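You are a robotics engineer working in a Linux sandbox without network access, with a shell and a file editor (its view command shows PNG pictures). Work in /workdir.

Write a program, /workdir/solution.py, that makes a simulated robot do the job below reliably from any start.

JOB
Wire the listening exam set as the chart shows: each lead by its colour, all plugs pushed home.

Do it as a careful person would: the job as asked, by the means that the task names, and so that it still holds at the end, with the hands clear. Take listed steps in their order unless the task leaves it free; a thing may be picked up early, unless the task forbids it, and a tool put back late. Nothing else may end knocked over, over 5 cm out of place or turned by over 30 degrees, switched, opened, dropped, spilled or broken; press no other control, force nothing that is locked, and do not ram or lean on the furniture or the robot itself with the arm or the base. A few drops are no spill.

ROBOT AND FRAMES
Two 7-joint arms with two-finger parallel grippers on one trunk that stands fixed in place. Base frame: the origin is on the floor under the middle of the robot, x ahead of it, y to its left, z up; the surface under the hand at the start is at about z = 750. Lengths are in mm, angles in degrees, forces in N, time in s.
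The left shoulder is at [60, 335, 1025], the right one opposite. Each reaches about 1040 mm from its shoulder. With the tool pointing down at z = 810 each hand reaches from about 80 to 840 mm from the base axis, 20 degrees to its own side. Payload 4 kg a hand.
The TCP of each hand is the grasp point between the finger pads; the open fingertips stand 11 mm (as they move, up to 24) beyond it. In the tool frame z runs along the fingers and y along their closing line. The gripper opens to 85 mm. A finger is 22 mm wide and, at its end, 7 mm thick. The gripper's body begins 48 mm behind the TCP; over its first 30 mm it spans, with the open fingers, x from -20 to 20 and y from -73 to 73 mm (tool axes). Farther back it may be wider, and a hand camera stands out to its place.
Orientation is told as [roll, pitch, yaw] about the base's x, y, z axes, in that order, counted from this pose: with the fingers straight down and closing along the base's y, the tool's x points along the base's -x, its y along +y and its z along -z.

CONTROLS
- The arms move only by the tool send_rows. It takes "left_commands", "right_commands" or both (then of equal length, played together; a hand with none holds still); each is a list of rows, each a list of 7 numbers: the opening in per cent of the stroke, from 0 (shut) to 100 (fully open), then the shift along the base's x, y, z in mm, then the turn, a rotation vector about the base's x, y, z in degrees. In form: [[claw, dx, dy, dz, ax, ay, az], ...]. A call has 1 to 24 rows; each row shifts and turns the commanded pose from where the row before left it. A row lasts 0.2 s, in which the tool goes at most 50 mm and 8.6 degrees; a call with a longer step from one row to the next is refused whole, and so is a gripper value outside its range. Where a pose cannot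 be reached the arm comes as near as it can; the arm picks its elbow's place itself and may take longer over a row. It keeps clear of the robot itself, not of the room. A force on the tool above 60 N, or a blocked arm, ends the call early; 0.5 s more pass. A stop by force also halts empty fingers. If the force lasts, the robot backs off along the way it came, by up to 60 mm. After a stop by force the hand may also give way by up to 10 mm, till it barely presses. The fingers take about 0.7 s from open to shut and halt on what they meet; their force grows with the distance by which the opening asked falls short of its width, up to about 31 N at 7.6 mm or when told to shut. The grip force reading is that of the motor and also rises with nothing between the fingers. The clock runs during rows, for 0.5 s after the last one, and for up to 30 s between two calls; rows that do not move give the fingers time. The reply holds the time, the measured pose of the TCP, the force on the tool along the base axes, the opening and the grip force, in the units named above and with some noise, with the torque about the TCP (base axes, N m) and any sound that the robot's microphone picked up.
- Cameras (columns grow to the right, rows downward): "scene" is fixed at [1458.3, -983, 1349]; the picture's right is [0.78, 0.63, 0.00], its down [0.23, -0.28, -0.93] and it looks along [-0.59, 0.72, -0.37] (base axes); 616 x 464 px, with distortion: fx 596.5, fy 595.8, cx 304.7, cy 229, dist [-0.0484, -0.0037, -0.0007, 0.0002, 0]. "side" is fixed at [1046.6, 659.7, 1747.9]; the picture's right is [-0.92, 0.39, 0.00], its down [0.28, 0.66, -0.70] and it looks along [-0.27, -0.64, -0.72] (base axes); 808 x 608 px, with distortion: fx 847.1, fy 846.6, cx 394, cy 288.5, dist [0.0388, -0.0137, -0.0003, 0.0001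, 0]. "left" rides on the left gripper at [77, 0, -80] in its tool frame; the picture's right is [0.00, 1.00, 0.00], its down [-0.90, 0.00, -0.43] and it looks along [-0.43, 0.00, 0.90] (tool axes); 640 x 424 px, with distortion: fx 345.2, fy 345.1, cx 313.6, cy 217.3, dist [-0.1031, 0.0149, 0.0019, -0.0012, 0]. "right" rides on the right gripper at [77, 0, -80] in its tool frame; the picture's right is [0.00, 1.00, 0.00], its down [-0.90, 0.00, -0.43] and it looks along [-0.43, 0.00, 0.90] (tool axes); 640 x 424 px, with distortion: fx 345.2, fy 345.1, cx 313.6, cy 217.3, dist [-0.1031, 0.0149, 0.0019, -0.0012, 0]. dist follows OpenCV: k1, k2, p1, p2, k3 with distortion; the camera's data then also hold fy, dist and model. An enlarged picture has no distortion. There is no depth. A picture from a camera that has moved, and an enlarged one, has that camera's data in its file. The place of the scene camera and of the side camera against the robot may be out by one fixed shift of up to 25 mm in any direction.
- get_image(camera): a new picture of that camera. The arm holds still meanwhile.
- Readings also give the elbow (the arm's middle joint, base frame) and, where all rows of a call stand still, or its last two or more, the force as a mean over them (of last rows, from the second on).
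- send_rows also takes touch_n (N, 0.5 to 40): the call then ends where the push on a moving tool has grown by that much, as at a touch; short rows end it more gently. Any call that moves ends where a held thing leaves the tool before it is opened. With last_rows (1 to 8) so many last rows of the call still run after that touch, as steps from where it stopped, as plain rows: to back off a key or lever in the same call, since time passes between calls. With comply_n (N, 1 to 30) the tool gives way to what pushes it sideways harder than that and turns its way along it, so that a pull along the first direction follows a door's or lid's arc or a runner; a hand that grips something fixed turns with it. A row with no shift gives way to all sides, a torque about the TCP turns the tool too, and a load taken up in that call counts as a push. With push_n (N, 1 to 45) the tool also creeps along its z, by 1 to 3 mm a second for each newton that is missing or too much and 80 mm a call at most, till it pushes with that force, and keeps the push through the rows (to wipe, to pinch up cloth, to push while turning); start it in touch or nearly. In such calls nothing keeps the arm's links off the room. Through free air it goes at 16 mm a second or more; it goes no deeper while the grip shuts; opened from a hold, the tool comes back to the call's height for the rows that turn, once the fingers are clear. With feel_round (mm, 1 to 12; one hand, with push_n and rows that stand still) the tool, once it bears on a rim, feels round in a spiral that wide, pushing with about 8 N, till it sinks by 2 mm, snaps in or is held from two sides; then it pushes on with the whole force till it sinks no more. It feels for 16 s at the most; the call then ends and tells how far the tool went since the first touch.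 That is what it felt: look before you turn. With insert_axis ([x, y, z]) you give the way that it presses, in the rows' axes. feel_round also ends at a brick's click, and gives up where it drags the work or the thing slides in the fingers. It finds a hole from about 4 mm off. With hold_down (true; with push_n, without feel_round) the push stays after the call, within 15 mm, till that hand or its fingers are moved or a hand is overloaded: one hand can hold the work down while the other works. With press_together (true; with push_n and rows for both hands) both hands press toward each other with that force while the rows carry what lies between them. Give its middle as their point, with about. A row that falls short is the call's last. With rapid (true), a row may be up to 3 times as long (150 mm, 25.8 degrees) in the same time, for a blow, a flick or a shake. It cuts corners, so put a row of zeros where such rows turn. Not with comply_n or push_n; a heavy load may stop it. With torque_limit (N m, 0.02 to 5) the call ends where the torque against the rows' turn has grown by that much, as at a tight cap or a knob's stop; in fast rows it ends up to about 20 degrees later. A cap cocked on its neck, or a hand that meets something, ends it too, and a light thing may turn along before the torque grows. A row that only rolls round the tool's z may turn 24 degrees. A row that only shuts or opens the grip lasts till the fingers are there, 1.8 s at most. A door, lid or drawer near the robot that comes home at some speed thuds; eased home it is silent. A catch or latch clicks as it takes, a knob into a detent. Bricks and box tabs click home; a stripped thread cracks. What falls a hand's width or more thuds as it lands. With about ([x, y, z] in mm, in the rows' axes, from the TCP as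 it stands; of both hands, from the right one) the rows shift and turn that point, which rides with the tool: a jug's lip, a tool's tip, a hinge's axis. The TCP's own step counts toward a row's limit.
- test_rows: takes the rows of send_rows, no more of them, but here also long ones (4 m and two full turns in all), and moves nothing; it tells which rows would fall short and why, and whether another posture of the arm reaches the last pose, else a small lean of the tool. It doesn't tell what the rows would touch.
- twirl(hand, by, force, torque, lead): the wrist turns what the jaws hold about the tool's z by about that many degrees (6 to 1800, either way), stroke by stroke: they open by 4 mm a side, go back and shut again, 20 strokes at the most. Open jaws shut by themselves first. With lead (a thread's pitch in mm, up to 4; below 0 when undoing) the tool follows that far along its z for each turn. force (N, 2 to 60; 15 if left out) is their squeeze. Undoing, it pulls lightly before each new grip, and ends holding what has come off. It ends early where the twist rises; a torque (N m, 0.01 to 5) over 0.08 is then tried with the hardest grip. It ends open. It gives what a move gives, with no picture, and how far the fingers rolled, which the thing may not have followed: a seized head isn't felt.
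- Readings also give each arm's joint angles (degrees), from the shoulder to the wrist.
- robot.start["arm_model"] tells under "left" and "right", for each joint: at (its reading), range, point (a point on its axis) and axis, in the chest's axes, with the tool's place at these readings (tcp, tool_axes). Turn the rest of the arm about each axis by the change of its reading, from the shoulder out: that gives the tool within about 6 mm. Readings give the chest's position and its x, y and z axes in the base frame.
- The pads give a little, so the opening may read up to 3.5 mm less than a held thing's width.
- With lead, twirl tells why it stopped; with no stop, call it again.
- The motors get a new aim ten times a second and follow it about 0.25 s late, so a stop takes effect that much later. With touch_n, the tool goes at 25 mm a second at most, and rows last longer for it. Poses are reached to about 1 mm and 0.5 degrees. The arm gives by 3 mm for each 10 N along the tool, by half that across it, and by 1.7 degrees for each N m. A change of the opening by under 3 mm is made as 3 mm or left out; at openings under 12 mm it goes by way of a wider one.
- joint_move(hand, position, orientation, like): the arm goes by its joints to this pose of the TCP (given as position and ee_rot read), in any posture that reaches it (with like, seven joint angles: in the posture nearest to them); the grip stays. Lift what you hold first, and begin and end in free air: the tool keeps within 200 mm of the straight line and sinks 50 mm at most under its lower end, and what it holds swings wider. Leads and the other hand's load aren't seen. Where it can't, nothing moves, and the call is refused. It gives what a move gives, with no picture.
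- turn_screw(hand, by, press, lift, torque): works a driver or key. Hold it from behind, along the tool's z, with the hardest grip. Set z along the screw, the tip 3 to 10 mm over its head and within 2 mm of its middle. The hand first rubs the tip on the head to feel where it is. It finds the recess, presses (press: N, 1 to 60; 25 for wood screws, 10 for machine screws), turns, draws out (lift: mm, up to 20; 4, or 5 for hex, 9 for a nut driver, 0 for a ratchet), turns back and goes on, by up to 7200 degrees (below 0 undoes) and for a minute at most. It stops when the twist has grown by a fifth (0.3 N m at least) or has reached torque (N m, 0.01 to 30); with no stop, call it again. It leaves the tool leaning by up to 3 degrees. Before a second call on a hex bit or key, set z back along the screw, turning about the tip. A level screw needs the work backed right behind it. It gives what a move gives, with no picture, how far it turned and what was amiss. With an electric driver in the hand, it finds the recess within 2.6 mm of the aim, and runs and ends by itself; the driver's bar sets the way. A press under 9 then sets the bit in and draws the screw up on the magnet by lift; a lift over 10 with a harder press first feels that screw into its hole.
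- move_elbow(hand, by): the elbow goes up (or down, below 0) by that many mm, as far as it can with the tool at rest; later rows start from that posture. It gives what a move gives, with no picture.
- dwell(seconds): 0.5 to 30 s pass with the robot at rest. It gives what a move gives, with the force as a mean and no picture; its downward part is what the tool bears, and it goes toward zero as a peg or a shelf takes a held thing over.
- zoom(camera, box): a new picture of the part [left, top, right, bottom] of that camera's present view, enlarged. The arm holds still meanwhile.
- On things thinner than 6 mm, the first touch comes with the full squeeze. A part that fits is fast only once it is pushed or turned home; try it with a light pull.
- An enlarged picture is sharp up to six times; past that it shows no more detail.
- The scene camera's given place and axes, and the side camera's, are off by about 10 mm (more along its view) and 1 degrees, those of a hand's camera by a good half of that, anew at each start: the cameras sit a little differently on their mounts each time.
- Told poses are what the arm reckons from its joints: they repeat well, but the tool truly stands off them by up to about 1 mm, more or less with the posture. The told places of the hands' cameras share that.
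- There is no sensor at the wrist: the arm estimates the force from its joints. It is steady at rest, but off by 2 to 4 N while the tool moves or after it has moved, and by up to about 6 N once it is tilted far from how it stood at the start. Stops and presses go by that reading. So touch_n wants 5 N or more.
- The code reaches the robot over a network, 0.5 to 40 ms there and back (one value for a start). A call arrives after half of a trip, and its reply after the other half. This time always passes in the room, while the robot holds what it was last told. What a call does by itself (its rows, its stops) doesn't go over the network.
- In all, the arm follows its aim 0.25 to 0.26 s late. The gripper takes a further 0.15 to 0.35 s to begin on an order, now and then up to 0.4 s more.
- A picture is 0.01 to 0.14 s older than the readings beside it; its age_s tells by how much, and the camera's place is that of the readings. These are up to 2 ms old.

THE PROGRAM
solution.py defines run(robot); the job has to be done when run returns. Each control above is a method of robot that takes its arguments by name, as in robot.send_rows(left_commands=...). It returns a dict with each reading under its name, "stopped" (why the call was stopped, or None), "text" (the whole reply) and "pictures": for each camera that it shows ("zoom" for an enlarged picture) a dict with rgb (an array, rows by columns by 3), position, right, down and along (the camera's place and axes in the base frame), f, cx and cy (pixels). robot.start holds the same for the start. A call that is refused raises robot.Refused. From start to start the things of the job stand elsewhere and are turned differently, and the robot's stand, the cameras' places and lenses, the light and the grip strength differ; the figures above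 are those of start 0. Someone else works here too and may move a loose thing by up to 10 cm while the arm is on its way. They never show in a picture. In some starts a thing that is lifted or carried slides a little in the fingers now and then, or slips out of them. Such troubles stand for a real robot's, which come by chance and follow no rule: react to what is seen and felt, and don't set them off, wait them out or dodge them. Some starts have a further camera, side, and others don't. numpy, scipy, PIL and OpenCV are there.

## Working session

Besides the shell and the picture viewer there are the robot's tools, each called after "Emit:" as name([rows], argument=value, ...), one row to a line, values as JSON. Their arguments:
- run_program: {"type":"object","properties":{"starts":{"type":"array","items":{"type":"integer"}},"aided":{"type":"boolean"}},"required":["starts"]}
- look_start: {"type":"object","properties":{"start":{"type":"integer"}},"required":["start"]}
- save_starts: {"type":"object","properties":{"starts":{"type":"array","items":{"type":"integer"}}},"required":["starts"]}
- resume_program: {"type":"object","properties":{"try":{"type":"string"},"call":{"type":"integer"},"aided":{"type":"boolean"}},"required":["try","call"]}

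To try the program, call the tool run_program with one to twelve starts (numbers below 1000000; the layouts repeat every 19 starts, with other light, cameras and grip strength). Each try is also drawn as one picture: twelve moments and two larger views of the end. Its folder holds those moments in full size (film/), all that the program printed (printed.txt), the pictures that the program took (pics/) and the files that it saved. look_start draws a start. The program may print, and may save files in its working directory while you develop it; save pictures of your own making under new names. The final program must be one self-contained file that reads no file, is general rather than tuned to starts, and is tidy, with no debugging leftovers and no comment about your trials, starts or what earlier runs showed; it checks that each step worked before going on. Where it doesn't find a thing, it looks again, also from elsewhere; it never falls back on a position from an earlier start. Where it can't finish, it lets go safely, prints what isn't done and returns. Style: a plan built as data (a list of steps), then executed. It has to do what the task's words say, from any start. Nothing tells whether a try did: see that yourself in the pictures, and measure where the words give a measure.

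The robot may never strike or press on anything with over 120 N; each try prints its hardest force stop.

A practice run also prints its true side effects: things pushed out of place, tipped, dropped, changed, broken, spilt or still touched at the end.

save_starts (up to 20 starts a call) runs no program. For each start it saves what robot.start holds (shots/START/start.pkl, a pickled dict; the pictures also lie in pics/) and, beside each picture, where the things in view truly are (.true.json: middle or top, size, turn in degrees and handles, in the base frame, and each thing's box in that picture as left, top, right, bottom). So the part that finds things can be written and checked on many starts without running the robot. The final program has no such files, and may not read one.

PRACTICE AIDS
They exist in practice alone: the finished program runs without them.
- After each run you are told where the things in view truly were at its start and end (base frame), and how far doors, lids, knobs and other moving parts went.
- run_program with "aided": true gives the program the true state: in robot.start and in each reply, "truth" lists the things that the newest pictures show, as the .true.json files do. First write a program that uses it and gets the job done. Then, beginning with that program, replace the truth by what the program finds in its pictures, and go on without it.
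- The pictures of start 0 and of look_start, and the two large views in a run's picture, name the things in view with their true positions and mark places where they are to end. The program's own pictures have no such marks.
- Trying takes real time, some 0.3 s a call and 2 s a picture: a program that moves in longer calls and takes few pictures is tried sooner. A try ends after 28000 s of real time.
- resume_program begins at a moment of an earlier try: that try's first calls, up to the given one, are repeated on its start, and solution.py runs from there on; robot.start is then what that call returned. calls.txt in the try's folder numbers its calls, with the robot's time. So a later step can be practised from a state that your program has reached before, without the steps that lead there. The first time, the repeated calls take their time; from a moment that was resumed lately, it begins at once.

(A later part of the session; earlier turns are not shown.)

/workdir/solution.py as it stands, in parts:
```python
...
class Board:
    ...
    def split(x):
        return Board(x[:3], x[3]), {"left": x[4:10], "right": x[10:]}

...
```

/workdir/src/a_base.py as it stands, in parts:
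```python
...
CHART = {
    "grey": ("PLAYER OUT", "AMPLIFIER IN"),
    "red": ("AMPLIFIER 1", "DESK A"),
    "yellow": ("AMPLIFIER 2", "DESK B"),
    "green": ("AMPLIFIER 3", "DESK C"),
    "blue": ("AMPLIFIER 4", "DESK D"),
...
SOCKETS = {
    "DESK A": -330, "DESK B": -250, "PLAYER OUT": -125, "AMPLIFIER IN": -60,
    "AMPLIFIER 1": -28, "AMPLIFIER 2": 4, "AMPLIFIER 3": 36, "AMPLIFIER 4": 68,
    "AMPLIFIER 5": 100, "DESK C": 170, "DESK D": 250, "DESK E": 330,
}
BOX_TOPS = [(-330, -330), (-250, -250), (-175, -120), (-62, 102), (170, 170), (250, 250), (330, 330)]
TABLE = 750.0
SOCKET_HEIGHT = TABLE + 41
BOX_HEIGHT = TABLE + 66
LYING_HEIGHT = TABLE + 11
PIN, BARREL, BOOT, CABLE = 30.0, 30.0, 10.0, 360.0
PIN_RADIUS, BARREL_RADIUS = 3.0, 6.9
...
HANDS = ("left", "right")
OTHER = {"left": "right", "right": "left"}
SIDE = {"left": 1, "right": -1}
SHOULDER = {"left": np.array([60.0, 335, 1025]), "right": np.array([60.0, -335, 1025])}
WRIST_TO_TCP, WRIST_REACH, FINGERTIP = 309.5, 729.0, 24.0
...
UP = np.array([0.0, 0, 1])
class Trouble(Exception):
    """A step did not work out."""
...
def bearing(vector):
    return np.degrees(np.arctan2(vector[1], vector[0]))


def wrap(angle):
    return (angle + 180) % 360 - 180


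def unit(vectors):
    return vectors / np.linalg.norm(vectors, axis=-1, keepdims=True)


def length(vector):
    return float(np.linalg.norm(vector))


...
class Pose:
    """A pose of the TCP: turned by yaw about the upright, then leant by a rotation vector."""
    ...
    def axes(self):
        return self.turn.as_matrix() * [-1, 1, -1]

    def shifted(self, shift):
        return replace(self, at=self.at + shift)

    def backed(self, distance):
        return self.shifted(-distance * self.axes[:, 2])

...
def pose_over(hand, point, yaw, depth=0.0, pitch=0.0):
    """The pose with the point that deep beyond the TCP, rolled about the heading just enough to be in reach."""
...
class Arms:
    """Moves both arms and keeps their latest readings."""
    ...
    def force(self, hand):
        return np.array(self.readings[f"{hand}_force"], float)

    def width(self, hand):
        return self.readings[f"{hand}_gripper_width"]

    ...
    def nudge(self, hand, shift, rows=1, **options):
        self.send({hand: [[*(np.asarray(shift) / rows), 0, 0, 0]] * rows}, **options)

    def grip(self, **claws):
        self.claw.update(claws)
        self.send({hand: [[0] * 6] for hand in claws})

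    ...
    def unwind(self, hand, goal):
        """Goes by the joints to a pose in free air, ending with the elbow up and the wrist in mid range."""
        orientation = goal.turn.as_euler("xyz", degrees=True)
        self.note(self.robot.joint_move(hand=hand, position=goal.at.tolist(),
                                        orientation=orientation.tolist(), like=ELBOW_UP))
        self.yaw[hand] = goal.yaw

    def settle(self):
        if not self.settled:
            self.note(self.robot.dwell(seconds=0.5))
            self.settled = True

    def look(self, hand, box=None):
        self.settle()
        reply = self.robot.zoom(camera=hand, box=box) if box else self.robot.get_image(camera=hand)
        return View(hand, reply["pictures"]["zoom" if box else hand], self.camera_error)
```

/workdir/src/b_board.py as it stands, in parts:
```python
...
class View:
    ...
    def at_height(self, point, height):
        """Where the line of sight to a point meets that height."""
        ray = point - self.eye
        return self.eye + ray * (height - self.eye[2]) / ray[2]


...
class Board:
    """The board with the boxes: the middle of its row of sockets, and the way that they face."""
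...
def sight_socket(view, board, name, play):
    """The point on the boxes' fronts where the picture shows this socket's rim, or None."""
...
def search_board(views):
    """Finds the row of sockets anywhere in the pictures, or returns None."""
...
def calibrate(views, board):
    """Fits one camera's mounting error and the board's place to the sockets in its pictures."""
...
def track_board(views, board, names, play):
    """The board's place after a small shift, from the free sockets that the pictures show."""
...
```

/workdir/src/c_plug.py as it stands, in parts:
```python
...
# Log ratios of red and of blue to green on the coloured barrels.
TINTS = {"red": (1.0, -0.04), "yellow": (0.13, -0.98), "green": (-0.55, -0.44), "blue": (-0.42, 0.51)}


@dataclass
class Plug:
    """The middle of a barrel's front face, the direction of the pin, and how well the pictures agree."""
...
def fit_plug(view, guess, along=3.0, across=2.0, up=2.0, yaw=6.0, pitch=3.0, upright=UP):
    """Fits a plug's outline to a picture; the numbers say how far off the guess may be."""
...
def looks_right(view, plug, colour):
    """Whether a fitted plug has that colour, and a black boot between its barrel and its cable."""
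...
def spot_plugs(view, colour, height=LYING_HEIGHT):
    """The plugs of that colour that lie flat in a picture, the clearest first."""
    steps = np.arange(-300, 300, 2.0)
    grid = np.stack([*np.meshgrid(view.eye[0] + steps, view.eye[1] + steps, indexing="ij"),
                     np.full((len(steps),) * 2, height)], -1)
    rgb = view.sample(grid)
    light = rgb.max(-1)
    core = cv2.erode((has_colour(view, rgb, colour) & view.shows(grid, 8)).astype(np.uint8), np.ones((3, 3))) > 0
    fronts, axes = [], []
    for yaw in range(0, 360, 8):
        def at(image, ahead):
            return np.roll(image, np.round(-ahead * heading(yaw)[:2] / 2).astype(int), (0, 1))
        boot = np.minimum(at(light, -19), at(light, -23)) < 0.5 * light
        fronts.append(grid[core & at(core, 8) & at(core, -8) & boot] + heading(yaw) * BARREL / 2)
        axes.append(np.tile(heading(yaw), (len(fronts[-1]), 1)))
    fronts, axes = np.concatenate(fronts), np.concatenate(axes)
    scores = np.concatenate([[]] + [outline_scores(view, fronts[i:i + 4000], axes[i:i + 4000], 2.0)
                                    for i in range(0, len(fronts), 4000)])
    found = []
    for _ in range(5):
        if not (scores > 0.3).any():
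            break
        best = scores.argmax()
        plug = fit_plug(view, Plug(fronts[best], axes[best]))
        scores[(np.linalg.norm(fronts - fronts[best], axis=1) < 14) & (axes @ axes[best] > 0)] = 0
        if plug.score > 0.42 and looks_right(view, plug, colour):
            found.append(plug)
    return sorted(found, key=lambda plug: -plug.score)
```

```bash
cd /workdir/src && sed -i '/sight_socket.score/d' b_board.py && python - <<'EOF'
s=open('c_plug.py').read()
s=s.replace('''        if plug.score > 0.42 and looks_right(view, plug, colour):
            found.append(plug)
    return sorted(found, key=lambda plug: -plug.score)
''','''        if plug.score > PLUG_SEEN and looks_right(view, plug, colour):
            found.append(plug)
    return distinct(found)


def distinct(plugs):
    """The clearest sighting of each plug."""
    kept = []
    for plug in sorted(plugs, key=lambda plug: -plug.score):
        if all(length(plug.point(-15) - other.point(-15)) > 20 for other in kept):
            kept.append(plug)
    return kept
''').replace('''"blue": (-0.42, 0.51)}
''','''"blue": (-0.42, 0.51)}
PLUG_SEEN = 0.49
''')
open('c_plug.py','w').write(s)
EOF
cat > d_job.py <<'EOF'

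# -------------------------------------------------------------------------------------- the job

GRIP_POINT, GRIP_DEPTH = -21.0, 19.0     # on the plug from its barrel's front; beyond the TCP
STAND_OFF, SEATED = 10.0, 16.0           # the pin's tip before the socket; inside it
CLAW_WIDE, CLAW_PLUG, CLAW_BOOT = 100, 25, 11
TRAVEL_HEIGHT = BOX_HEIGHT + 45
HANDS_APART = 160.0
HOVER_BOX, HELD_BOX = [150, 150, 490, 375], [150, 199, 490, 424]
# Views for the calibration: place along the board, out from it and above it, and turn of the hand.
SURVEY = [(230, 100, 75, 0), (130, 70, 60, -45), (200, 75, 100, -80), (250, 60, 60, 45),
          (150, 70, 100, 75), (110, 60, 110, 0)]
# Where to look for plugs that are not where they were: place along the board and out from it.
SEARCH = [(230, 150), (110, 150), (340, 110), (170, 70), (60, 70), (170, 220)]
# Where the pin is tried, aside of and above the aim, after it has met the box.
RETRIES = [(0, 0), (0, 2), (0, -2), (0, 4), (0, -4)]


def dbg(*a):
    print(*[np.round(x, 1) if isinstance(x, (float, np.ndarray)) else x for x in a])


class Job:
    """What is known of the set, and the steps that wire it."""

    def __init__(self, robot):
        self.arms = Arms(robot)
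        self.board = None
        self.lying = {colour: [] for colour in CHART}
        self.held = {}
        self.seated, self.home = set(), set()

    def along(self, point):
        return (point - self.board.middle) @ self.board.side

    def out(self, point):
        return (point - self.board.middle) @ self.board.out

    # Getting about

    def facing(self, hand, along, out, up, turn=0.0):
        return pose_over(hand, self.board.point(along, out, up), self.board.yaw + 180 + turn)

    def raised(self, hand, pose):
        if pose.at[2] >= TRAVEL_HEIGHT:
            return pose
        return pose_over(hand, np.append(pose.at[:2], TRAVEL_HEIGHT), pose.yaw)

    def hop(self, **goals):
        """Goes up, over everything on the table, and down to the goals."""
        low = [hand for hand in goals if self.arms.pose(hand).at[2] < TRAVEL_HEIGHT - 10]
        if low:
            self.arms.move(within=10, **{hand: self.arms.pose(hand).backed(25) for hand in low})
            self.arms.move(within=10, **{hand: self.raised(hand, self.arms.pose(hand)) for hand in low})
        self.arms.move(within=5, **{hand: self.raised(hand, goal) for hand, goal in goals.items()})
        if any(goal.at[2] < TRAVEL_HEIGHT for goal in goals.values()):
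            self.arms.move(step=20, **goals)

    def aside(self, hand, *points):
        """A pose where this hand leaves the other one room to work at these points."""
        along = max(SIDE[hand] * self.along(point) for point in points) + 290
        return self.facing(hand, SIDE[hand] * max(along, 200), 40, 110)

    # Finding things

    def unfold(self):
        arms = self.arms
        arms.yaw = {hand: 0.0 for hand in HANDS}
        arms.move(within=30, **{hand: arms.pose(hand).shifted((TABLE + 360 - arms.pose(hand).at[2]) * UP)
                                for hand in HANDS})
        for hand in ("right", "left"):
            arms.unwind(hand, Pose(np.array([600, SIDE[hand] * 300, TABLE + 310]), 180))

    def find_board(self):
        views = []
        for ahead, aside, height in ((720, 200, 170), (660, 300, 200), (760, 130, 150), (600, 200, 250)):
            self.arms.move(**{hand: pose_over(hand, [ahead, SIDE[hand] * aside, TABLE + height], 180) for hand in HANDS})
            views += [self.arms.look(hand) for hand in HANDS]
            self.board = search_board(views)
            if self.board:
                return views
        raise Trouble("the row of sockets was not found")

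    def calibrate_cameras(self):
        views = self.find_board()
        for along, out, up, turn in SURVEY:
            self.arms.move(**{hand: self.facing(hand, SIDE[hand] * along, out, up, SIDE[hand] * turn) for hand in HANDS})
            views += [self.arms.look(hand) for hand in HANDS]
        boards = [calibrate([view for view in views if view.hand == hand], self.board) for hand in HANDS]
        self.board = Board(np.mean([board.middle for board in boards], 0), np.mean([board.yaw for board in boards]))
        dbg("board", self.board.middle, self.board.yaw, boards[0].middle - boards[1].middle, self.arms.camera_error)

    def check_board(self, names):
        """Looks whether the board has shifted, from before these free sockets."""
        places = [SOCKETS[name] for name in names]
        middle, half = np.mean(places), max(np.ptp(places) / 2, 95)
        self.arms.claw = {hand: CLAW_WIDE for hand in HANDS}
        self.hop(**{hand: self.facing(hand, middle + SIDE[hand] * half, 45, 75) for hand in HANDS})
        views = [self.arms.look(hand) for hand in HANDS]
        board, seen = track_board(views, self.board, set(SOCKETS) - self.seated, 10)
        dbg("track", board.middle, round(board.yaw, 2), len(seen), set(names) - seen)
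        if not seen & set(names):
            raise Trouble("the sockets are not where they were")
        self.board = board

    def is_plugged(self, view, plug):
        return any(length(view.at_height(plug.point(-15), SOCKET_HEIGHT) - self.board.point(SOCKETS[name], 18)) < 16
                   for name in self.seated)

    def loose_plugs(self, views, colour):
        return distinct([plug for view in views for plug in spot_plugs(view, colour) if not self.is_plugged(view, plug)])

    def search_plugs(self, wanted):
        """Looks over the table till it has seen as many loose plugs of each colour as are wanted."""
        found = {colour: [] for colour in wanted}
        self.arms.claw = {hand: CLAW_WIDE for hand in HANDS}
        for along, out in SEARCH:
            turn = 90 if along > 140 else 0
            self.hop(**{hand: self.facing(hand, SIDE[hand] * max(along, 90) + 15, out, 105, -SIDE[hand] * turn) for hand in HANDS})
            views = [self.arms.look(hand) for hand in HANDS]
            for colour, count in wanted.items():
                if len(found[colour]) < count:
                    found[colour] = distinct(found[colour] + self.loose_plugs(views, colour))[:count]
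            if all(len(found[colour]) == count for colour, count in wanted.items()):
                break
        self.lying.update(found)
        dbg("found", {c: [(*np.round(p.front).astype(int).tolist(), round(p.yaw), round(p.score, 2)) for p in f] for c, f in found.items()})

    def find_leads(self):
        self.search_plugs({colour: 2 for colour in CHART})

    # Taking plugs

    def grasp_pose(self, hand, plug):
        point = plug.point(GRIP_POINT)
        outward = bearing(point - SHOULDER[hand])
        yaw = outward + np.clip((plug.yaw - outward) % 360, 10, 350)
        roll = np.radians(length(pose_over(hand, point, yaw, GRIP_DEPTH).lean))
        shallow = np.clip(FINGERTIP - (BARREL_RADIUS + 1 - 16 * np.sin(roll)), GRIP_DEPTH, FINGERTIP - 2)
        return pose_over(hand, point, yaw, shallow)

    def holds(self, hand):
        return 11.5 < self.arms.width(hand) < 15.5

    def pick(self, colour, plugs, also=None):
        """Grips a lying plug with each hand named, after a close look at it."""
        arms = self.arms
        self.lying[colour] = []
        arms.claw.update({hand: CLAW_PLUG for hand in plugs})
        self.hop(**{hand: self.grasp_pose(hand, plug).backed(22) for hand, plug in plugs.items()}, **(also or {}))
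        for hand in plugs:
            view = arms.look(hand, HOVER_BOX)
            plug = fit_plug(view, plugs[hand], along=4, across=3)
            dbg(" hover", hand, plug.front - plugs[hand].front, plug.front[2], plug.rise, round(plug.score, 2))
            if plug.score < PLUG_SEEN or not looks_right(view, plug, colour):
                raise Trouble(f"a {colour} plug is not where it was")
            plugs[hand] = plug
        arms.move(step=7, **{hand: self.grasp_pose(hand, plug) for hand, plug in plugs.items()})
        arms.grip(**{hand: 0 for hand in plugs})
        arms.settle()
        for hand, plug in plugs.items():
            pose = arms.pose(hand)
            front = (plug.front - pose.at) @ pose.axes * [1, 0, 1]
            self.held[hand] = Plug(front, unit(plug.axis @ pose.axes * [1, 0, 1]))
            self.see_held(hand, arms.look(hand, HELD_BOX))
        if not all(self.holds(hand) for hand in plugs):
            raise Trouble(f"a {colour} plug is not well in the fingers")

    def held_plug(self, hand, pose=None):
        pose, plug = pose or self.arms.pose(hand), self.held[hand]
        return Plug(pose.at + pose.axes @ plug.front, pose.axes @ plug.axis)

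    def see_held(self, hand, view):
        """Measures how the plug sits in the fingers; it may have slid."""
        pose = self.arms.pose(hand)
        plug = fit_plug(view, self.held_plug(hand), 1.5, 1.2, 1.2, 1, 2, -pose.axes[:, 2])
        if plug.score < 0.55:
            wide = fit_plug(view, self.held_plug(hand), 5, 1.2, 3, 1, 10, -pose.axes[:, 2])
            plug = wide if wide.score > plug.score + 0.03 else plug
        self.held[hand] = Plug((plug.front - pose.at) @ pose.axes, plug.axis @ pose.axes, plug.score)
        dbg(" held", hand, self.held[hand].front, self.held[hand].axis[1:] * 57.3, round(plug.score, 2), self.arms.width(hand))

    def let_go(self, *hands):
        self.arms.grip(**{hand: CLAW_PLUG for hand in hands})
        self.arms.settle()
        for hand in hands:
            self.held.pop(hand, None)

    def in_loop(self, colour, point):
        """Whether this lead, once it is plugged in, would lie over or around that point."""
        places = [SOCKETS[name] for name in CHART[colour]]
        bulge = 0.42 * np.sqrt((CABLE - 10) ** 2 - np.ptp(places) ** 2)
        along = (self.along(point) - np.mean(places)) / (np.ptp(places) / 2 + 25)
        return abs(along) < 1 and self.out(point) < BARREL + BOOT + 14 + bulge * np.sqrt(1 - along ** 2)

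    def make_room(self, colour, later):
        """Draws each later lead lengthwise out of the place where this one will come to lie."""
        for other in later:
            plugs = self.lying[other]
            covered = [plug for plug in plugs if self.in_loop(colour, plug.point(GRIP_POINT))]
            if len(plugs) == 2 and len(covered) == 1:
                stuck, free = plugs if plugs[0] is covered[0] else plugs[::-1]
                way = unit((free.front - stuck.front) * [1, 1, 0])
                distance = next(d for d in range(30, 900, 10)
                                if not any(self.in_loop(colour, stuck.point(ahead) + d * way) for ahead in (-40, -20, 0, 15)))
                self.draw_lead(other, stuck, free, way * distance)

    def draw_lead(self, colour, trailing, leading, shift):
        arms = self.arms
        hand = "left" if shift @ self.board.side > 0 else "right"
        dbg("draw", colour, hand, shift)
        self.pick(colour, {hand: leading}, {OTHER[hand]: self.aside(OTHER[hand], leading.front)})
        start = self.held_plug(hand)
        for move in (8 * UP, 8 * UP + shift, shift - 1.5 * UP):
            end = replace(start, front=start.front + move)
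            arms.move(step=15, **{hand: self.grasp_pose(hand, end)})
        self.let_go(hand)
        self.lying[colour] = [end, replace(trailing, front=trailing.front + shift)]

    # Plugging in

    def aim_pose(self, hand, tip):
        """The pose that holds the plug level, facing the boxes, with its tip at that point."""
        held = self.held[hand]
        droop = np.degrees(np.arcsin(held.axis[2]))
        pose = pose_over(hand, tip + (PIN - held.front[0]) * self.board.out, self.board.yaw + 180,
                         held.front[2], -droop if abs(droop) > 2.5 else 0)
        return pose.shifted(tip - self.held_plug(hand, pose).point(PIN))

    def waiting_pose(self, hand, along):
        return self.aim_pose(hand, self.board.point(along, 34, 34))

    def carry(self, sockets):
        """Lifts the held plugs and brings them before their sockets, the second hand keeping its distance."""
        arms, plugs = self.arms, {hand: self.held_plug(hand) for hand in sockets}
        middle = np.mean([plug.front for plug in plugs.values()], 0)
        arms.move(step=10, **{hand: arms.pose(hand).backed(15) for hand in sockets})
        arms.move(step=15, within=5, **{
            hand: pose_over(hand, plug.point(GRIP_POINT) + 0.07 * (middle - plug.front) + 70 * UP, arms.pose(hand).yaw, GRIP_DEPTH)
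            for hand, plug in plugs.items()})
        places = {hand: SOCKETS[name] for hand, name in sockets.items()}
        if len(places) == 2:
            places["left"] = max(places["left"], places["right"] + 200)
        arms.move(step=20, **{hand: self.waiting_pose(hand, along) for hand, along in places.items()})

    def seat(self, hand, name):
        """Sets the held plug about half way into its socket and lets go of it."""
        arms, board = self.arms, self.board
        if not self.holds(hand):
            raise Trouble("a plug has slipped out of the fingers")
        arms.move(step=20, **{hand: self.waiting_pose(hand, SOCKETS[name])})
        self.see_held(hand, arms.look(hand, HELD_BOX))
        for aside, above in RETRIES:
            arms.move(step=12, **{hand: self.aim_pose(hand, self.board.point(SOCKETS[name], STAND_OFF))})
            view = arms.look(hand, HELD_BOX)
            if not self.holds(hand):
                raise Trouble("a plug has slipped out of the fingers")
            self.see_held(hand, view)
            sighted = sight_socket(view, self.board, name, 6)
            socket = self.board.socket(name) if sighted is None else view.at_height(sighted, board.middle[2])
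            dbg(" socket", name, sighted is not None, socket - self.board.socket(name))
            if self.slide_in(hand, socket + aside * board.side + above * UP):
                self.let_go(hand)
                self.seated.add(name)
                self.see_plugged(hand, name, PIN - SEATED)
                return
        raise Trouble(f"the plug would not enter {name}")

    def slide_in(self, hand, socket):
        """Feeds the pin into the socket in short steps, and backs out if it meets the box instead."""
        arms, out = self.arms, self.board.out
        arms.move(step=5, within=1.0, **{hand: self.aim_pose(hand, socket + 5 * out)})
        idle, trace = None, []
        for _ in range(22):
            error = socket - self.held_plug(hand).point(PIN)
            depth = error @ out
            steer = 0.6 * (error - depth * out) if depth < 0 else 0
            arms.nudge(hand, steer - 2.2 * out)
            idle = arms.force(hand) @ out if idle is None else idle
            push, depth = arms.force(hand) @ out - idle, (socket - self.held_plug(hand).point(PIN)) @ out
            trace.append(f"{depth:.0f}:{push:.0f}")
            if depth >= SEATED or push > (9 if depth < 4 else 18 if depth < 12 else 12) or not self.holds(hand):
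                break
        dbg(" slide", *trace)
        if depth >= 12:
            return True
        arms.nudge(hand, (max(depth, 0) + 14) * out, rows=3)
        return False

    def see_plugged(self, hand, name, gap):
        """The plug that sits in this socket, as the hand's camera shows it."""
        view = self.arms.look(hand, HOVER_BOX if self.arms.pose(hand).at[2] > SOCKET_HEIGHT + 30 else HELD_BOX)
        plug = fit_plug(view, Plug(self.board.point(SOCKETS[name], gap), -self.board.out), 4, 2, 1.5, 3, 3)
        dbg(" plugged", name, plug.front - self.board.socket(name), wrap(plug.yaw - 180), plug.rise, round(plug.score, 2))
        if plug.score < 0.4:
            self.seated.discard(name)
            raise Trouble(f"the plug did not stay in {name}")
        return plug

    def brace_place(self, hand, along):
        places = [np.clip(along + SIDE[hand] * HANDS_APART, *top) for top in BOX_TOPS]
        return min((place for place in places if (place - along) * SIDE[hand] > HANDS_APART - 6),
                   key=lambda place: abs(place - along))

    def push_home(self, name):
        """Pushes a seated plug home by the shoulder of its barrel while the other hand holds the board down."""
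        arms, board, along = self.arms, self.board, SOCKETS[name]
        hand = "left" if name in ("DESK C", "DESK D", "DESK E") else "right"
        helper, out = OTHER[hand], self.board.out
        top = board.point(self.brace_place(helper, along), -16, BOX_HEIGHT - SOCKET_HEIGHT)
        brace = pose_over(helper, top + 8 * UP, board.yaw + 180, FINGERTIP)
        arms.claw.update({hand: CLAW_PLUG, helper: CLAW_PLUG})
        self.hop(**{helper: self.raised(helper, brace), hand: pose_over(hand, board.point(along, 45, 25), board.yaw + 180, GRIP_DEPTH)})
        plug = self.see_plugged(hand, name, PIN - SEATED)
        arms.claw[helper] = 0
        behind = np.append(plug.point(-BARREL - 15)[:2], board.middle[2])
        arms.move(step=10, **{helper: brace, hand: pose_over(hand, behind, board.yaw + 180, 12)})
        arms.nudge(helper, -5 * UP)
        arms.nudge(helper, np.zeros(3), rows=2, push_n=40, hold_down=True, insert_axis=(0.2 * out - UP).tolist())
        arms.grip(**{hand: CLAW_BOOT})
        snaps, trace = arms.snaps, []
        for _ in range(30 if arms.width(hand) < 11.5 else 0):
            arms.nudge(hand, -2 * out)
            trace.append(f"{self.out(arms.pose(hand).at) - 41:.0f}:{arms.force(hand) @ out:.0f}")
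            if arms.snaps > snaps or arms.force(hand) @ out > 48 or self.out(arms.pose(hand).at) < 30:
                break
        dbg(" push", name, arms.snaps - snaps, arms.width(hand), *trace)
        arms.nudge(hand, 18 * out, rows=3)
        arms.grip(**{hand: CLAW_PLUG})
        arms.nudge(helper, 40 * UP, rows=2)
        if arms.snaps > snaps:
            self.home.add(name)
        self.see_plugged(hand, name, 0)
        if name not in self.home:
            raise Trouble(f"the plug in {name} did not snap home")

    def wire(self, colour):
        """Brings whatever is still missing of this lead into its sockets and pushes it home."""
        names = sorted(CHART[colour], key=SOCKETS.get)
        empty = [name for name in names if name not in self.seated]
        if empty:
            self.check_board(empty)
            if len(self.lying[colour]) < len(empty):
                self.search_plugs({colour: len(empty)})
            plugs = sorted(self.lying[colour], key=lambda plug: self.along(plug.front))
            if len(plugs) == 2:
                hands, also = ["right", "left"], None
            elif plugs:
                hands = ["left" if self.along(plugs[0].front) + SOCKETS[empty[0]] > 200 else "right"]
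                also = {OTHER[hands[0]]: self.aside(OTHER[hands[0]], plugs[0].front, self.board.socket(empty[0]))}
            else:
                raise Trouble(f"no loose {colour} plug was found")
            self.pick(colour, dict(zip(hands, plugs)), also)
            self.carry(dict(zip(hands, empty)))
            for hand, name in zip(hands, empty):
                self.seat(hand, name)
                if self.held:
                    self.hop(**{hand: self.facing(hand, min(SOCKETS[name], SOCKETS[empty[1]] - 190), 40, 75)})
        for name in names:
            if name not in self.home:
                self.push_home(name)

    def put_down(self):
        """Lowers and frees whatever is held."""
        for hand in list(self.held):
            if self.holds(hand):
                plug = self.held_plug(hand)
                place = self.board.point(self.along(plug.front), max(self.out(plug.point(GRIP_POINT)), 100), LYING_HEIGHT + 3 - SOCKET_HEIGHT)
                self.arms.move(step=15, within=10, **{hand: pose_over(hand, place, self.arms.pose(hand).yaw, GRIP_DEPTH)})
            self.let_go(hand)

    def withdraw(self):
        self.put_down()
        self.hop(**{hand: self.facing(hand, SIDE[hand] * 250, 60, 150) for hand in HANDS})


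def make_plan(job):
    """The leads nearest to the board come first, so that none has to be drawn from under another."""
    order = sorted(CHART, key=lambda colour: np.mean([job.out(plug.front) for plug in job.lying[colour]] or [np.inf]))
    plan = []
    for index, colour in enumerate(order):
        plan.append((f"make room for the {colour} lead", job.make_room, (colour, order[index + 1:]), 1))
        plan.append((f"plug in the {colour} lead", job.wire, (colour,), 4))
    return plan


def execute(job, plan):
    for title, step, arguments, tries in plan:
        for _ in range(tries):
            try:
                dbg("==", title, len(_REC.log), job.arms.readings["clock"])
                step(*arguments)
                break
            except (Trouble, job.arms.robot.Refused) as trouble:
                print(f"{title}: {trouble}")
                job.put_down()


def run(robot):
    job = Job(robot)
    execute(job, [("unfold the arms", job.unfold, (), 2),
                  ("find the board", job.calibrate_cameras, (), 2),
                  ("find the leads", job.find_leads, (), 2)])
    execute(job, make_plan(job))
    execute(job, [("withdraw", job.withdraw, (), 2)])
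    print("not done:", set(SOCKETS) - job.home)
EOF
cat > dev.py <<'EOF'

import pickle as _pickle, time as _time, traceback as _tb, builtins as _b
_OUT = []
def print(*a):
    _OUT.append(f"[{len(_REC.log)}] " + " ".join(str(x) for x in a))
    if not _OUT[-1].split("] ", 1)[1].startswith((" ", "==", "board", "found", "track", "draw")): _b.print(_OUT[-1][:600])
class _Rec:
    def __init__(s, robot):
        s._r = robot; s.start = robot.start; s.Refused = robot.Refused; s.log = [('start', {}, s._pack(robot.start))]
    def _pack(s, r):
        r = dict(r)
        if r.get('pictures'):
            r['pictures'] = {k: {**p, 'rgb': cv2.imencode('.png', np.asarray(p['rgb']))[1]} for k, p in r['pictures'].items()}
        return r
    def __getattr__(s, name):
        def call(**k):
            try: r = getattr(s._r, name)(**k)
            except s.Refused as e:
                s.log.append((name, k, {'refused': str(e)})); raise
            s.log.append((name, k, s._pack(r))); return r
        return call
_run = run
def run(robot):
    global _REC
    _REC = rec = _Rec(robot); np.set_printoptions(precision=1, suppress=True, linewidth=200)
    try: _run(rec)
    except Exception: print(_tb.format_exc()[-600:])
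    finally:
        _pickle.dump(rec.log, open('log.pkl', 'wb')); open('dbg.txt', 'w').write("\n".join(_OUT))
EOF
cat > ../mk.sh <<'EOF'
cd /workdir/src && cat a_base.py b_board.py c_plug.py d_job.py dev.py > ../solution.py && cd .. && python -c "import solution" && wc -l solution.py
EOF
sh ../mk.sh
```

```text
968 solution.py
```

Emit:
run_program(starts=[21,23,24], aided=true)

```text
start 21: the program ran to its end; ended at 937 s after 979 calls; force stops 3, the hardest at 68 N; side effects: none; picture: runs/009_start21/film.png
truly, at the start (base frame, mm): grey lead middle [744.0, -110.0, 757.0]; grey plug middle [744.0, -320.0, 761.0], turned -178.0 degrees; grey plug middle [744.0, 100.0, 761.0], turned -2.0 degrees; red lead middle [642.0, -85.0, 757.0]; red plug middle [642.0, -295.0, 761.0], turned -4.0 degrees; red plug middle [642.0, 125.0, 761.0], turned -108.0 degrees; yellow lead middle [812.0, -120.0, 757.0]; yellow plug middle [812.0, -330.0, 762.0], turned -95.0 degrees; yellow plug middle [812.0, 90.0, 761.0], turned -2.0 degrees; green lead middle [710.0, -75.0, 757.0]; green plug middle [710.0, -285.0, 761.0], turned -8.0 degrees; green plug middle [710.0, 135.0, 762.0], turned -104.0 degrees; blue lead middle [778.0, -90.0, 757.0]; blue plug middle [778.0, -300.0, 761.0], turned -178.0 degrees; blue plug middle [778.0, 120.0, 761.0], turned -2.0 degrees; white lead middle [676.0, -125.0, 757.0]
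truly, at the end (base frame, mm): grey lead middle [700.0, 86.0, 766.0]; grey plug middle [758.0, -112.0, 761.0], turned -163.0 degrees; grey plug middle [575.0, 216.0, 791.0], turned 80.0 degrees; red lead middle [618.0, -297.0, 778.0]; red plug middle [534.0, -442.0, 791.0], turned 99.0 degrees; red plug middle [552.0, -141.0, 791.0], turned 85.0 degrees; yellow lead middle [645.0, -241.0, 774.0]; yellow plug middle [539.0, -363.0, 791.0], turned 89.0 degrees; yellow plug middle [565.0, -109.0, 791.0], turned 94.0 degrees; green lead middle [674.0, -12.0, 773.0]; green plug middle [556.0, -77.0, 791.0], turned -95.0 degrees; green plug middle [565.0, 56.0, 791.0], turned -91.0 degrees; blue lead middle [674.0, 42.0, 776.0]; blue plug middle [560.0, -45.0, 791.0], turned -106.0 degrees; blue plug middle [571.0, 136.0, 791.0], turned 83.0 degrees; white lead middle [690.0, 98.0, 767.0]
[195] plug in the red lead: the plug in AMPLIFIER 1 did not snap home
[258] plug in the white lead: a white plug is not where it was
[526] plug in the grey lead: a grey plug is not where it was
[542] plug in the grey lead: a move was stopped: stopped in row 3 (left hand): the force on the tool passed its limit at 64 N (the readings are from after the stop); the commanded pose is now the measured one
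[558] plug in the grey lead: a move was stopped: stopped in row 4 (left hand): the force on the tool passed its limit at 68 N (the readings are from after the stop); the commanded pose is now the measured one
[574] plug in the grey lead: a move was stopped: stopped in row 3 (left hand): the force on the tool passed its limit at 60 N (the readings are from after the stop); the commanded pose is now the measured one
[842] plug in the yellow lead: the plug in AMPLIFIER 2 did not snap home
[887] plug in the yellow lead: the plug in AMPLIFIER 2 did not snap home
[932] plug in the yellow lead: the plug in AMPLIFIER 2 did not snap home
[977] plug in the yellow lead: the plug in AMPLIFIER 2 did not snap home
[980] not done: {'AMPLIFIER 2', 'AMPLIFIER IN', 'PLAYER OUT'}

start 23: the program ran to its end; ended at 964 s after 1093 calls; force stops 0; side effects: none; picture: runs/009_start23/film.png
truly, at the start (base frame, mm): grey lead middle [794.0, -110.0, 757.0]; grey plug middle [794.0, -320.0, 761.0], turned -178.0 degrees; grey plug middle [794.0, 100.0, 761.0], turned -2.0 degrees; red lead middle [692.0, -85.0, 757.0]; red plug middle [692.0, -295.0, 761.0], turned -4.0 degrees; red plug middle [692.0, 125.0, 761.0], turned -108.0 degrees; yellow lead middle [862.0, -120.0, 757.0]; yellow plug middle [862.0, -330.0, 762.0], turned -95.0 degrees; yellow plug middle [862.0, 90.0, 761.0], turned -2.0 degrees; green lead middle [760.0, -75.0, 757.0]; green plug middle [760.0, -285.0, 761.0], turned -8.0 degrees; green plug middle [760.0, 135.0, 762.0], turned -104.0 degrees; blue lead middle [828.0, -90.0, 757.0]; blue plug middle [828.0, -300.0, 761.0], turned -178.0 degrees; blue plug middle [828.0, 120.0, 761.0], turned -2.0 degrees; white lead middle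 [726.0, -125.0, 757.0]
truly, at the end (base frame, mm): grey lead middle [726.0, -211.0, 773.0]; grey plug middle [604.0, -244.0, 791.0], turned -93.0 degrees; grey plug middle [615.0, -179.0, 791.0], turned 89.0 degrees; red lead middle [678.0, -299.0, 776.0]; red plug middle [605.0, -449.0, 791.0], turned -92.0 degrees; red plug middle [605.0, -147.0, 791.0], turned 89.0 degrees; yellow lead middle [745.0, -265.0, 770.0]; yellow plug middle [618.0, -369.0, 790.0], turned 96.0 degrees; yellow plug middle [686.0, -105.0, 762.0], turned 54.0 degrees; green lead middle [757.0, -235.0, 758.0]; green plug middle [756.0, -445.0, 757.0], turned 29.0 degrees; green plug middle [759.0, -25.0, 761.0], turned 179.0 degrees; blue lead middle [714.0, 43.0, 773.0]; blue plug middle [605.0, -51.0, 791.0], turned 92.0 degrees; blue plug middle [606.0, 131.0, 791.0], turned 92.0 degrees; white lead middle [706.0, 95.0, 773.0]
[183] plug in the red lead: the plug in AMPLIFIER 1 did not snap home
[228] plug in the red lead: the plug in AMPLIFIER 1 did not snap home
[420] plug in the white lead: the plug in DESK E did not snap home
[463] plug in the green lead: the sockets are not where they were
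[467] plug in the green lead: the sockets are not where they were
[471] plug in the green lead: the sockets are not where they were
[475] plug in the green lead: the sockets are not where they were
[613] plug in the grey lead: the plug in AMPLIFIER IN did not snap home
[658] plug in the grey lead: the plug in AMPLIFIER IN did not snap home
[703] plug in the grey lead: the plug in AMPLIFIER IN did not snap home
[748] plug in the grey lead: the plug in AMPLIFIER IN did not snap home
[858] plug in the blue lead: the plug in AMPLIFIER 4 did not snap home
[903] plug in the blue lead: the plug in AMPLIFIER 4 did not snap home
[991] plug in the blue lead: the plug in DESK D did not snap home
[1069] plug in the yellow lead: a move was stopped: stopped in row 1 (left hand): the held thing left the tool; the commanded pose is now the measured one
[1077] plug in the yellow lead: the sockets are not where they were
[1085] plug in the yellow lead: the left hand cannot reach [754.  -0. 896.]
[1093] plug in the yellow lead: the left hand cannot reach [757.  -6. 896.]
[1094] not done: {'DESK C', 'AMPLIFIER 2', 'DESK B', 'AMPLIFIER IN', 'AMPLIFIER 3'}

start 24: the program ran to its end; ended at 817 s after 851 calls; force stops 0; side effects: none; picture: runs/009_start24/film.png
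truly, at the start (base frame, mm): grey lead middle [794.0, -10.0, 757.0]; grey plug middle [794.0, -220.0, 761.0], turned -178.0 degrees; grey plug middle [794.0, 200.0, 761.0], turned -2.0 degrees; red lead middle [692.0, 15.0, 757.0]; red plug middle [692.0, -195.0, 761.0], turned -4.0 degrees; red plug middle [692.0, 225.0, 761.0], turned -108.0 degrees; yellow lead middle [862.0, -20.0, 757.0]; yellow plug middle [862.0, -230.0, 762.0], turned -95.0 degrees; yellow plug middle [862.0, 190.0, 761.0], turned -2.0 degrees; green lead middle [760.0, 25.0, 757.0]; green plug middle [760.0, -185.0, 761.0], turned -8.0 degrees; green plug middle [760.0, 235.0, 762.0], turned -104.0 degrees; blue lead middle [828.0, 10.0, 757.0]; blue plug middle [828.0, -200.0, 761.0], turned -178.0 degrees; blue plug middle [828.0, 220.0, 761.0], turned -2.0 degrees; white lead middle [726.0, -25.0, 757.0]
truly, at the end (base frame, mm): grey lead middle [803.0, -40.0, 760.0]; grey plug middle [794.0, -249.0, 762.0], turned 172.0 degrees; grey plug middle [804.0, 171.0, 761.0], turned 4.0 degrees; red lead middle [765.0, -120.0, 758.0]; red plug middle [726.0, -320.0, 758.0], turned 24.0 degrees; red plug middle [721.0, 75.0, 761.0], turned 43.0 degrees; yellow lead middle [807.0, -116.0, 762.0]; yellow plug middle [708.0, -251.0, 762.0], turned 107.0 degrees; yellow plug middle [708.0, 17.0, 761.0], turned 74.0 degrees; green lead middle [732.0, 91.0, 774.0]; green plug middle [626.0, 35.0, 791.0], turned 89.0 degrees; green plug middle [630.0, 169.0, 791.0], turned -90.0 degrees; blue lead middle [751.0, 158.0, 779.0]; blue plug middle [638.0, 66.0, 791.0], turned 86.0 degrees; blue plug middle [644.0, 248.0, 790.0], turned 81.0 degrees; white lead middle [729.0, 214.0, 772.0]
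[131] plug in the red lead: the plug would not enter DESK A
[150] plug in the red lead: the right hand cannot reach [776. -95. 896.]
[158] plug in the red lead: the right hand cannot reach [776. -95. 896.]
[166] plug in the red lead: the right hand cannot reach [776. -95. 896.]
[442] plug in the grey lead: a grey plug is not where it was
[460] plug in the grey lead: a hand fell short of its goal
[479] plug in the grey lead: a hand fell short of its goal
[498] plug in the grey lead: a hand fell short of its goal
[517] plug in the blue lead: a blue plug is not well in the fingers
[639] plug in the blue lead: the plug in AMPLIFIER 4 did not snap home
[684] plug in the blue lead: the plug in AMPLIFIER 4 did not snap home
[729] plug in the blue lead: the plug in AMPLIFIER 4 did not snap home
[807] plug in the yellow lead: the plug would not enter DESK B
[827] plug in the yellow lead: the left hand cannot reach [728.  26. 861.]
[839] plug in the yellow lead: the left hand cannot reach [728.  25. 861.]
[851] plug in the yellow lead: the left hand cannot reach [725.  10. 763.]
[852] not done: {'AMPLIFIER 2', 'DESK A', 'PLAYER OUT', 'DESK B', 'AMPLIFIER IN', 'AMPLIFIER 4', 'AMPLIFIER 1', 'DESK D'}
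```

```bash
cd /workdir && wc -l src/*.py && head -n 78 runs/009_start21/dbg.txt | cut -c1-420
```

```text
  201 src/a_base.py
  179 src/b_board.py
  153 src/c_plug.py
  406 src/d_job.py
   29 src/dev.py
   21 src/x_survey.py
  989 total
[1] == unfold the arms 1 0.0
[4] == find the board 4 18.2
[32] board [ 569.  -110.2  791. ] 0.5 [-0.4 -3.   0.1] {'left': array([ 2. ,  1.5,  1.5, -0.3, -0.2, -0.1]), 'right': array([ 2.9, -4.6, -4.9,  0.2,  0.4, -0.1])}
[32] == find the leads 32 43.3
[36] found {'grey': [(745, -324, 760, -90, 0.71), (744, 104, 763, 90, 0.69)], 'red': [(642, -298, 762, -90, 0.69), (642, 128, 764, 90, 0.66)], 'yellow': [(811, -332, 764, -90, 0.71), (811, 94, 764, 89, 0.71)], 'green': [(710, -288, 762, -90, 0.68), (710, 139, 763, 90, 0.61)], 'blue': [(778, -303, 762, -91, 0.68), (778, 124, 762, 91, 0.68)], 'white': [(677, 89, 765, 90, 0.73), (677, -337, 764, -91, 0.71)]}
[36] == make room for the red lead 36 51.6
[36] draw white left [  0.1 190.    0. ]
[40]  hover left [-0.7 -1.7 -2.2] 762.8 -1.2 0.7
[44]  held left [-21.7   0.6  19.8] [-0.1  0.4] 0.7 13.6
[49] == plug in the red lead 49 74.8
[55] track [ 568.6 -111.1  791. ] 0.6 8 set()
[59]  hover right [0.5 1.2 0.7] 762.3 -0.7 0.7
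[60]  hover left [-0.8 -0.4 -0.7] 762.8 0.3 0.7
[64]  held right [-21.    0.8  19.6] [-0.2  0.3] 0.6 13.9
[65]  held left [-21.3   0.6  18.8] [-0.3 -0.6] 0.7 13.9
[71]  held right [-23.3  -2.   19.8] [ 0.1 -0.1] 0.7 13.9
[74]  held right [-24.5  -1.8  20.3] [ 0.4 -2.3] 0.6 13.9
[74]  socket DESK A True [-0.3  2.1  0. ]
[88]  slide -3:0 -1:-1 1:-0 3:-0 5:-0 8:0 10:0 11:3 12:4 13:5 17:4
[91]  plugged DESK A [13.5  3.  -0.5] 1.7 1.3 0.7
[97]  held left [-23.5   0.7  19.6] [ 0.1 -1.6] 0.7 13.9
[100]  held left [-25.4   1.   21. ] [-0.3 -4.5] 0.7 13.9
[100]  socket AMPLIFIER 1 True [ 0.2 -0.9  0. ]
[112]  slide -2:0 1:1 2:1 5:2 7:3 9:3 11:2 12:4 13:7 13:11 13:16
[115]  plugged AMPLIFIER 1 [20.1 -2.4 -0.1] -3.3 0.6 0.7
[121]  plugged DESK A [13.6  2.9 -0.7] 1.5 1.1 0.7
[145]  push DESK A 1 9.9 17:1 15:3 14:3 14:7 13:9 13:12 13:14 12:20 12:22 12:27 8:20 8:24 8:27 4:24 4:27 -1:23 -1:26 -3:26 -6:24 -9:23
[150]  plugged DESK A [-8.3  1.4 -0.3] 0.8 0.9 0.5
[156]  plugged AMPLIFIER 1 [18.6 -0.2  0.4] -4.5 0.9 0.7
[190]  push AMPLIFIER 1 0 8.8 20:1 18:1 17:4 17:7 16:9 15:11 13:8 10:8 9:9 9:11 9:13 8:17 8:19 8:22 8:25 7:29 7:30 7:30 7:30 7:30 7:31 7:31 6:32 6:33 6:33 7:5 6:8 6:10 6:13 6:17
[195]  plugged AMPLIFIER 1 [8.  1.2 0.3] -0.8 -0.5 0.6
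[195] plug in the red lead: the plug in AMPLIFIER 1 did not snap home
[195] == plug in the red lead 195 205.0
[201]  plugged AMPLIFIER 1 [7.5 0.8 0.9] -0.1 1.1 0.7
[228]  push AMPLIFIER 1 1 9.9 10:1 8:2 8:5 8:7 8:12 8:14 7:17 7:21 7:26 7:28 7:30 7:30 7:31 7:32 7:33 7:33 7:34 6:33 5:32 3:35 1:33 -1:34 -14:31
[233]  plugged AMPLIFIER 1 [-12.3   0.4   0.4] -3.0 0.1 0.6
[233] == make room for the white lead 233 236.5
[233] draw green right [   0. -140.   -0.]
[239]  hover right [0.4 1.2 0.7] 762.4 -0.9 0.6
[243]  held right [-21.6   0.4  18.9] [-0.1  0.7] 0.6 13.9
[248] == plug in the white lead 248 257.0
[254] track [ 557.6 -110.9  791. ] -2.3 3 {'DESK E'}
[258]  hover right [20.6  1.2 -0.3] 763.6 -0.6 0.6
[258] plug in the white lead: a white plug is not where it was
[258] == plug in the white lead 258 268.5
[264] track [ 557.5 -110.6  791. ] -2.4 7 {'DESK E'}
[272] found {'white': [(744, 103, 763, 90, 0.69), (697, -150, 762, -90, 0.68)]}
[276]  hover right [ 0.1  2.9 -0.7] 761.8 -0.6 0.7
[277]  hover left [-0.4 -0.5 -0.7] 762.5 -0.8 0.7
[281]  held right [-20.1   0.6  19.9] [0.1 0.5] 0.7 13.9
[282]  held left [-21.4   0.5  20.5] [-0.5  0.2] 0.6 13.9
[288]  held right [-23.   -1.7  20.4] [ 0.1 -0.2] 0.7 13.9
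[291]  held right [-22.7  -1.7  20.6] [0.1 0. ] 0.7 13.9
[291]  socket AMPLIFIER 5 True [-0.1 -0.1  0. ]
[303]  slide -3:0 -1:0 2:-0 4:1 6:1 8:1 10:2 12:3 13:2 16:2 18:4
[306]  plugged AMPLIFIER 5 [12.1 -0.6  0.3] -2.0 0.8 0.7
[312]  held left [-23.5   0.8  20.6] [-0.7 -0.6] 0.6 13.9
[315]  held left [-23.1   0.7  21. ] [-0.4 -0.1] 0.6 13.9
[315]  socket DESK E True [-1.  -2.9  0. ]
[327]  slide -2:0 -0:-1 2:-0 4:0 6:-1 8:-0 10:1 12:3 14:4 16:5 18:6
[330]  plugged DESK E [11.8 -3.6  0.3] -2.9 0.6 0.6
[336]  plugged AMPLIFIER 5 [14.1 -0.2  1.4] -1.8 -1.2 0.7
[353]  push AMPLIFIER 5 1 9.2 16:-1 15:1 13:2 12:4 11:6 10:6 10:8 9:10 7:11 5:11 3:11 1:12 -1:13
[358]  plugged AMPLIFIER 5 [ 1.2 -0.2  0.9] -1.5 -0.2 0.6
[364]  plugged DESK E [13.4 -3.7  1.5] -3.0 -1.2 0.5
[380]  push DESK E 1 9.9 15:-1 14:-1 12:-1 11:3 11:5 10:6 9:8 7:8 5:10 3:10 1:11 -1:11
[385]  plugged DESK E [-0.7 -3.  -0. ] -2.9 -0.2 0.4
[385] == make room for the green lead 385 386.0
[385] == plug in the green lead 385 386.0
[391] track [ 557.5 -111.1  791. ] -2.2 7 set()
[395]  hover right [-0.4 -2.2 -4.5] 756.2 -5.3 0.6
[396]  hover left [-0.4 -1.3 -0.2] 762.4 -0.6 0.6
[400]  held right [-20.5   0.6  20.7] [0.2 5.2] 0.6 13.6
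[401]  held left [-21.1   0.2  19.5] [-0.5 -0.2] 0.6 13.6
[407]  held right [-23.1  -1.9  20.4] [0.6 4.3] 0.7 13.6
[410]  held right [-24.3  -2.1  20.9] [0.3 2.8] 0.7 13.6
[410]  socket AMPLIFIER 3 True [-0.1  0.6  0. ]
[425]  slide -3:0 -1:3 1:2 3:2 5:3 8:1 10:0 11:1 13:5 13:7 14:11 14:15
```

```bash
cd /workdir && grep -E "push|track" runs/009_start23/dbg.txt | cut -c1-200 | head -24; echo; head -n 26 runs/009_start24/dbg.txt | cut -c1-200 | tail -n 17
```

```text
[55] track [ 625.9 -120.2  790.7] -0.8 8 set()
[133]  push DESK A 1 9.2 12:0 12:2 11:6 11:7 10:10 10:13 9:16 3:9 2:10 0:11
[178]  push AMPLIFIER 1 0 7.6 13:1 12:3 12:5 11:8 10:11 10:13 10:16 10:20 10:26 10:28 10:30 10:30 9:30 9:31 9:31 9:32 9:32 9:32 9:32 9:33 9:33 9:4 8:7 8:9 8:11 8:16 8:19 8:23 8:25 7:30
[223]  push AMPLIFIER 1 0 7.6 10:0 10:3 10:8 9:10 9:14 9:17 9:22 9:24 9:29 9:29 9:30 9:30 8:29 8:29 8:30 8:30 8:31 8:31 8:31 7:32 6:32 7:2 6:4 6:8 6:12 6:15 6:20 6:22 5:25 5:26
[259]  push AMPLIFIER 1 1 10.0 8:1 7:4 7:8 7:10 7:13 7:18 7:21 7:24 6:29 6:29 6:30 6:30 6:31 6:31 6:30 6:31 6:31 6:32 6:31 5:33 -4:30
[285] track [ 619.4 -120.4  790.7] -2.0 5 set()
[370]  push AMPLIFIER 5 1 9.2 13:-2 11:-1 10:1 10:3 9:5 9:8 8:12 8:15 8:18 8:22 8:25 8:29 8:30 8:30 -4:13
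[415]  push DESK E 0 10.0 13:-1 12:1 11:3 11:7 7:6 6:6 5:9 5:10 4:14 4:17 4:20 4:24 4:30 4:30 4:30 4:30 3:30 3:31 3:31 3:30 3:31 3:31 3:31 2:1 2:3 2:6 1:10 1:13 1:17 1:20
[452]  push DESK E 0 10.0 6:-0 5:-0 3:1 3:4 3:8 3:10 3:16 3:18 3:22 3:25 3:29 2:29 2:29 2:29 2:29 2:30 2:30 2:30 2:30 2:31 2:31 -13:29
[463] track [ 612.2 -118.7  790.7] 0.0 2 {'AMPLIFIER 3', 'DESK C'}
[467] track [ 611.9 -118.8  790.7] -0.0 2 {'AMPLIFIER 3', 'DESK C'}
[471] track [ 616.9 -118.8  790.7] -2.1 1 {'AMPLIFIER 3', 'DESK C'}
[475] track [ 616.8 -118.7  790.7] -2.1 1 {'AMPLIFIER 3', 'DESK C'}
[479] track [ 614.9 -118.8  790.7] -0.5 3 set()
[563]  push PLAYER OUT 1 8.8 13:1 12:3 12:5 11:7 11:9 10:14 10:16 10:19 10:22 10:27 10:29 9:29 9:29 -2:21
[608]  push AMPLIFIER IN 0 13.7 13:1 11:2 11:4 11:7 10:10 10:13 9:15 9:20 9:23 9:27 9:29 9:31 7:31 7:31 7:31 7:32 7:32 7:32 7:32 7:32 7:32 7:33 7:3 7:5 7:8 6:12 -3:-0 -2:3 -2:8 -2:12
[653]  push AMPLIFIER IN 0 8.8 17:1 15:2 15:6 15:8 12:8 10:8 10:11 9:13 9:18 9:20 9:25 9:26 9:30 9:30 9:31 9:31 9:31 8:31 8:31 8:32 8:32 8:32 8:33 8:4 8:7 8:9 8:14 7:18 7:20 7:25
[698]  push AMPLIFIER IN 0 9.2 11:0 9:-0 9:3 9:8 9:11 9:14 9:17 9:22 9:25 9:28 8:30 8:30 8:30 8:30 8:30 8:31 7:31 7:32 7:32 7:32 7:33 4:33 2:33 3:4 3:5 3:9 2:13 2:16 2:20 2:24
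[743]  push AMPLIFIER IN 0 9.2 6:-1 4:-1 4:3 4:6 4:11 4:14 4:18 4:20 4:25 3:28 3:28 3:29 3:29 3:29 3:30 3:30 3:30 3:31 3:31 3:32 3:32 3:2 3:4 3:7 3:11 3:14 2:18 2:23 2:26 2:29
[754] track [ 607.  -119.6  790.7] -1.0 4 set()
[853]  push AMPLIFIER 4 0 10.0 14:-0 13:2 13:5 13:7 12:10 12:12 12:16 12:19 11:24 11:26 11:29 11:29 11:30 11:30 10:31 10:31 10:31 10:32 9:33 9:33 9:34 9:35 10:2 10:5 9:8 9:12 9:14 9:18 9:23 8:24
[898]  push AMPLIFIER 4 0 7.6 12:-1 11:2 11:5 10:7 10:13 10:16 10:19 10:22 10:26 10:28 10:29 10:30 10:30 9:31 9:31 9:32 9:32 9:32 9:33 9:34 9:34 9:3 9:5 9:9 9:11 9:16 9:19 8:22 8:25 8:29
[941]  push AMPLIFIER 4 1 7.6 11:-1 10:0 9:4 9:7 9:12 9:14 8:14 3:0 3:2 3:7 3:11 3:13 3:17 2:20 2:24 2:26 2:28 2:29 2:29 2:30 2:31 2:31 2:32 2:32 1:33 1:33 1:34 -3:34
[986]  push DESK D 0 10.0 15:-0 13:1 12:4 11:5 10:6 10:8 9:12 9:15 9:19 9:22 9:26 9:29 9:30 8:30 8:30 8:30 8:31 8:31 8:31 8:32 8:32 8:32 8:2 8:6 8:7 8:11 8:14 8:17 7:23 7:25

[49] == plug in the red lead 49 74.9
[55] track [627.2   0.6 791. ] 0.1 9 set()
[59]  hover right [0.  0.2 0.9] 762.0 -0.6 0.7
[60]  hover left [-1.3 -0.2 -1.1] 762.7 0.4 0.7
[64]  held right [-21.1   0.6  19.4] [-0.3  0.5] 0.6 14.1
[65]  held left [-20.4   0.3  19.6] [-0.1 -0.9] 0.7 14.1
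[71]  held right [-20.6  -0.8  19.9] [-3.7 -2.3] 0.6 14.1
[74]  held right [-21.4  -0.8  19. ] [-3.6 -5.4] 0.6 14.1
[74]  socket DESK A True [ 0.  -2.2  0. ]
[81]  slide -2:0 -0:1 2:-0 2:2 2:7 2:10
[85]  held right [-20.4  -1.   20.5] [-4.2 -2.3] 0.6 14.1
[85]  socket DESK A True [ 0.1 -1.9  0. ]
[93]  slide -3:0 -0:-1 1:-0 1:5 1:7 1:10
[97]  held right [-21.7  -0.6  20.9] [-4.2 -4.5] 0.6 14.1
[97]  socket DESK A True [-0.1 -2.3  0. ]
[105]  slide -3:0 -1:-0 2:0 3:2 3:5 3:9 3:11
[109]  held right [-22.1  -1.   22.5] [-4.5 -2.4] 0.6 14.1
```

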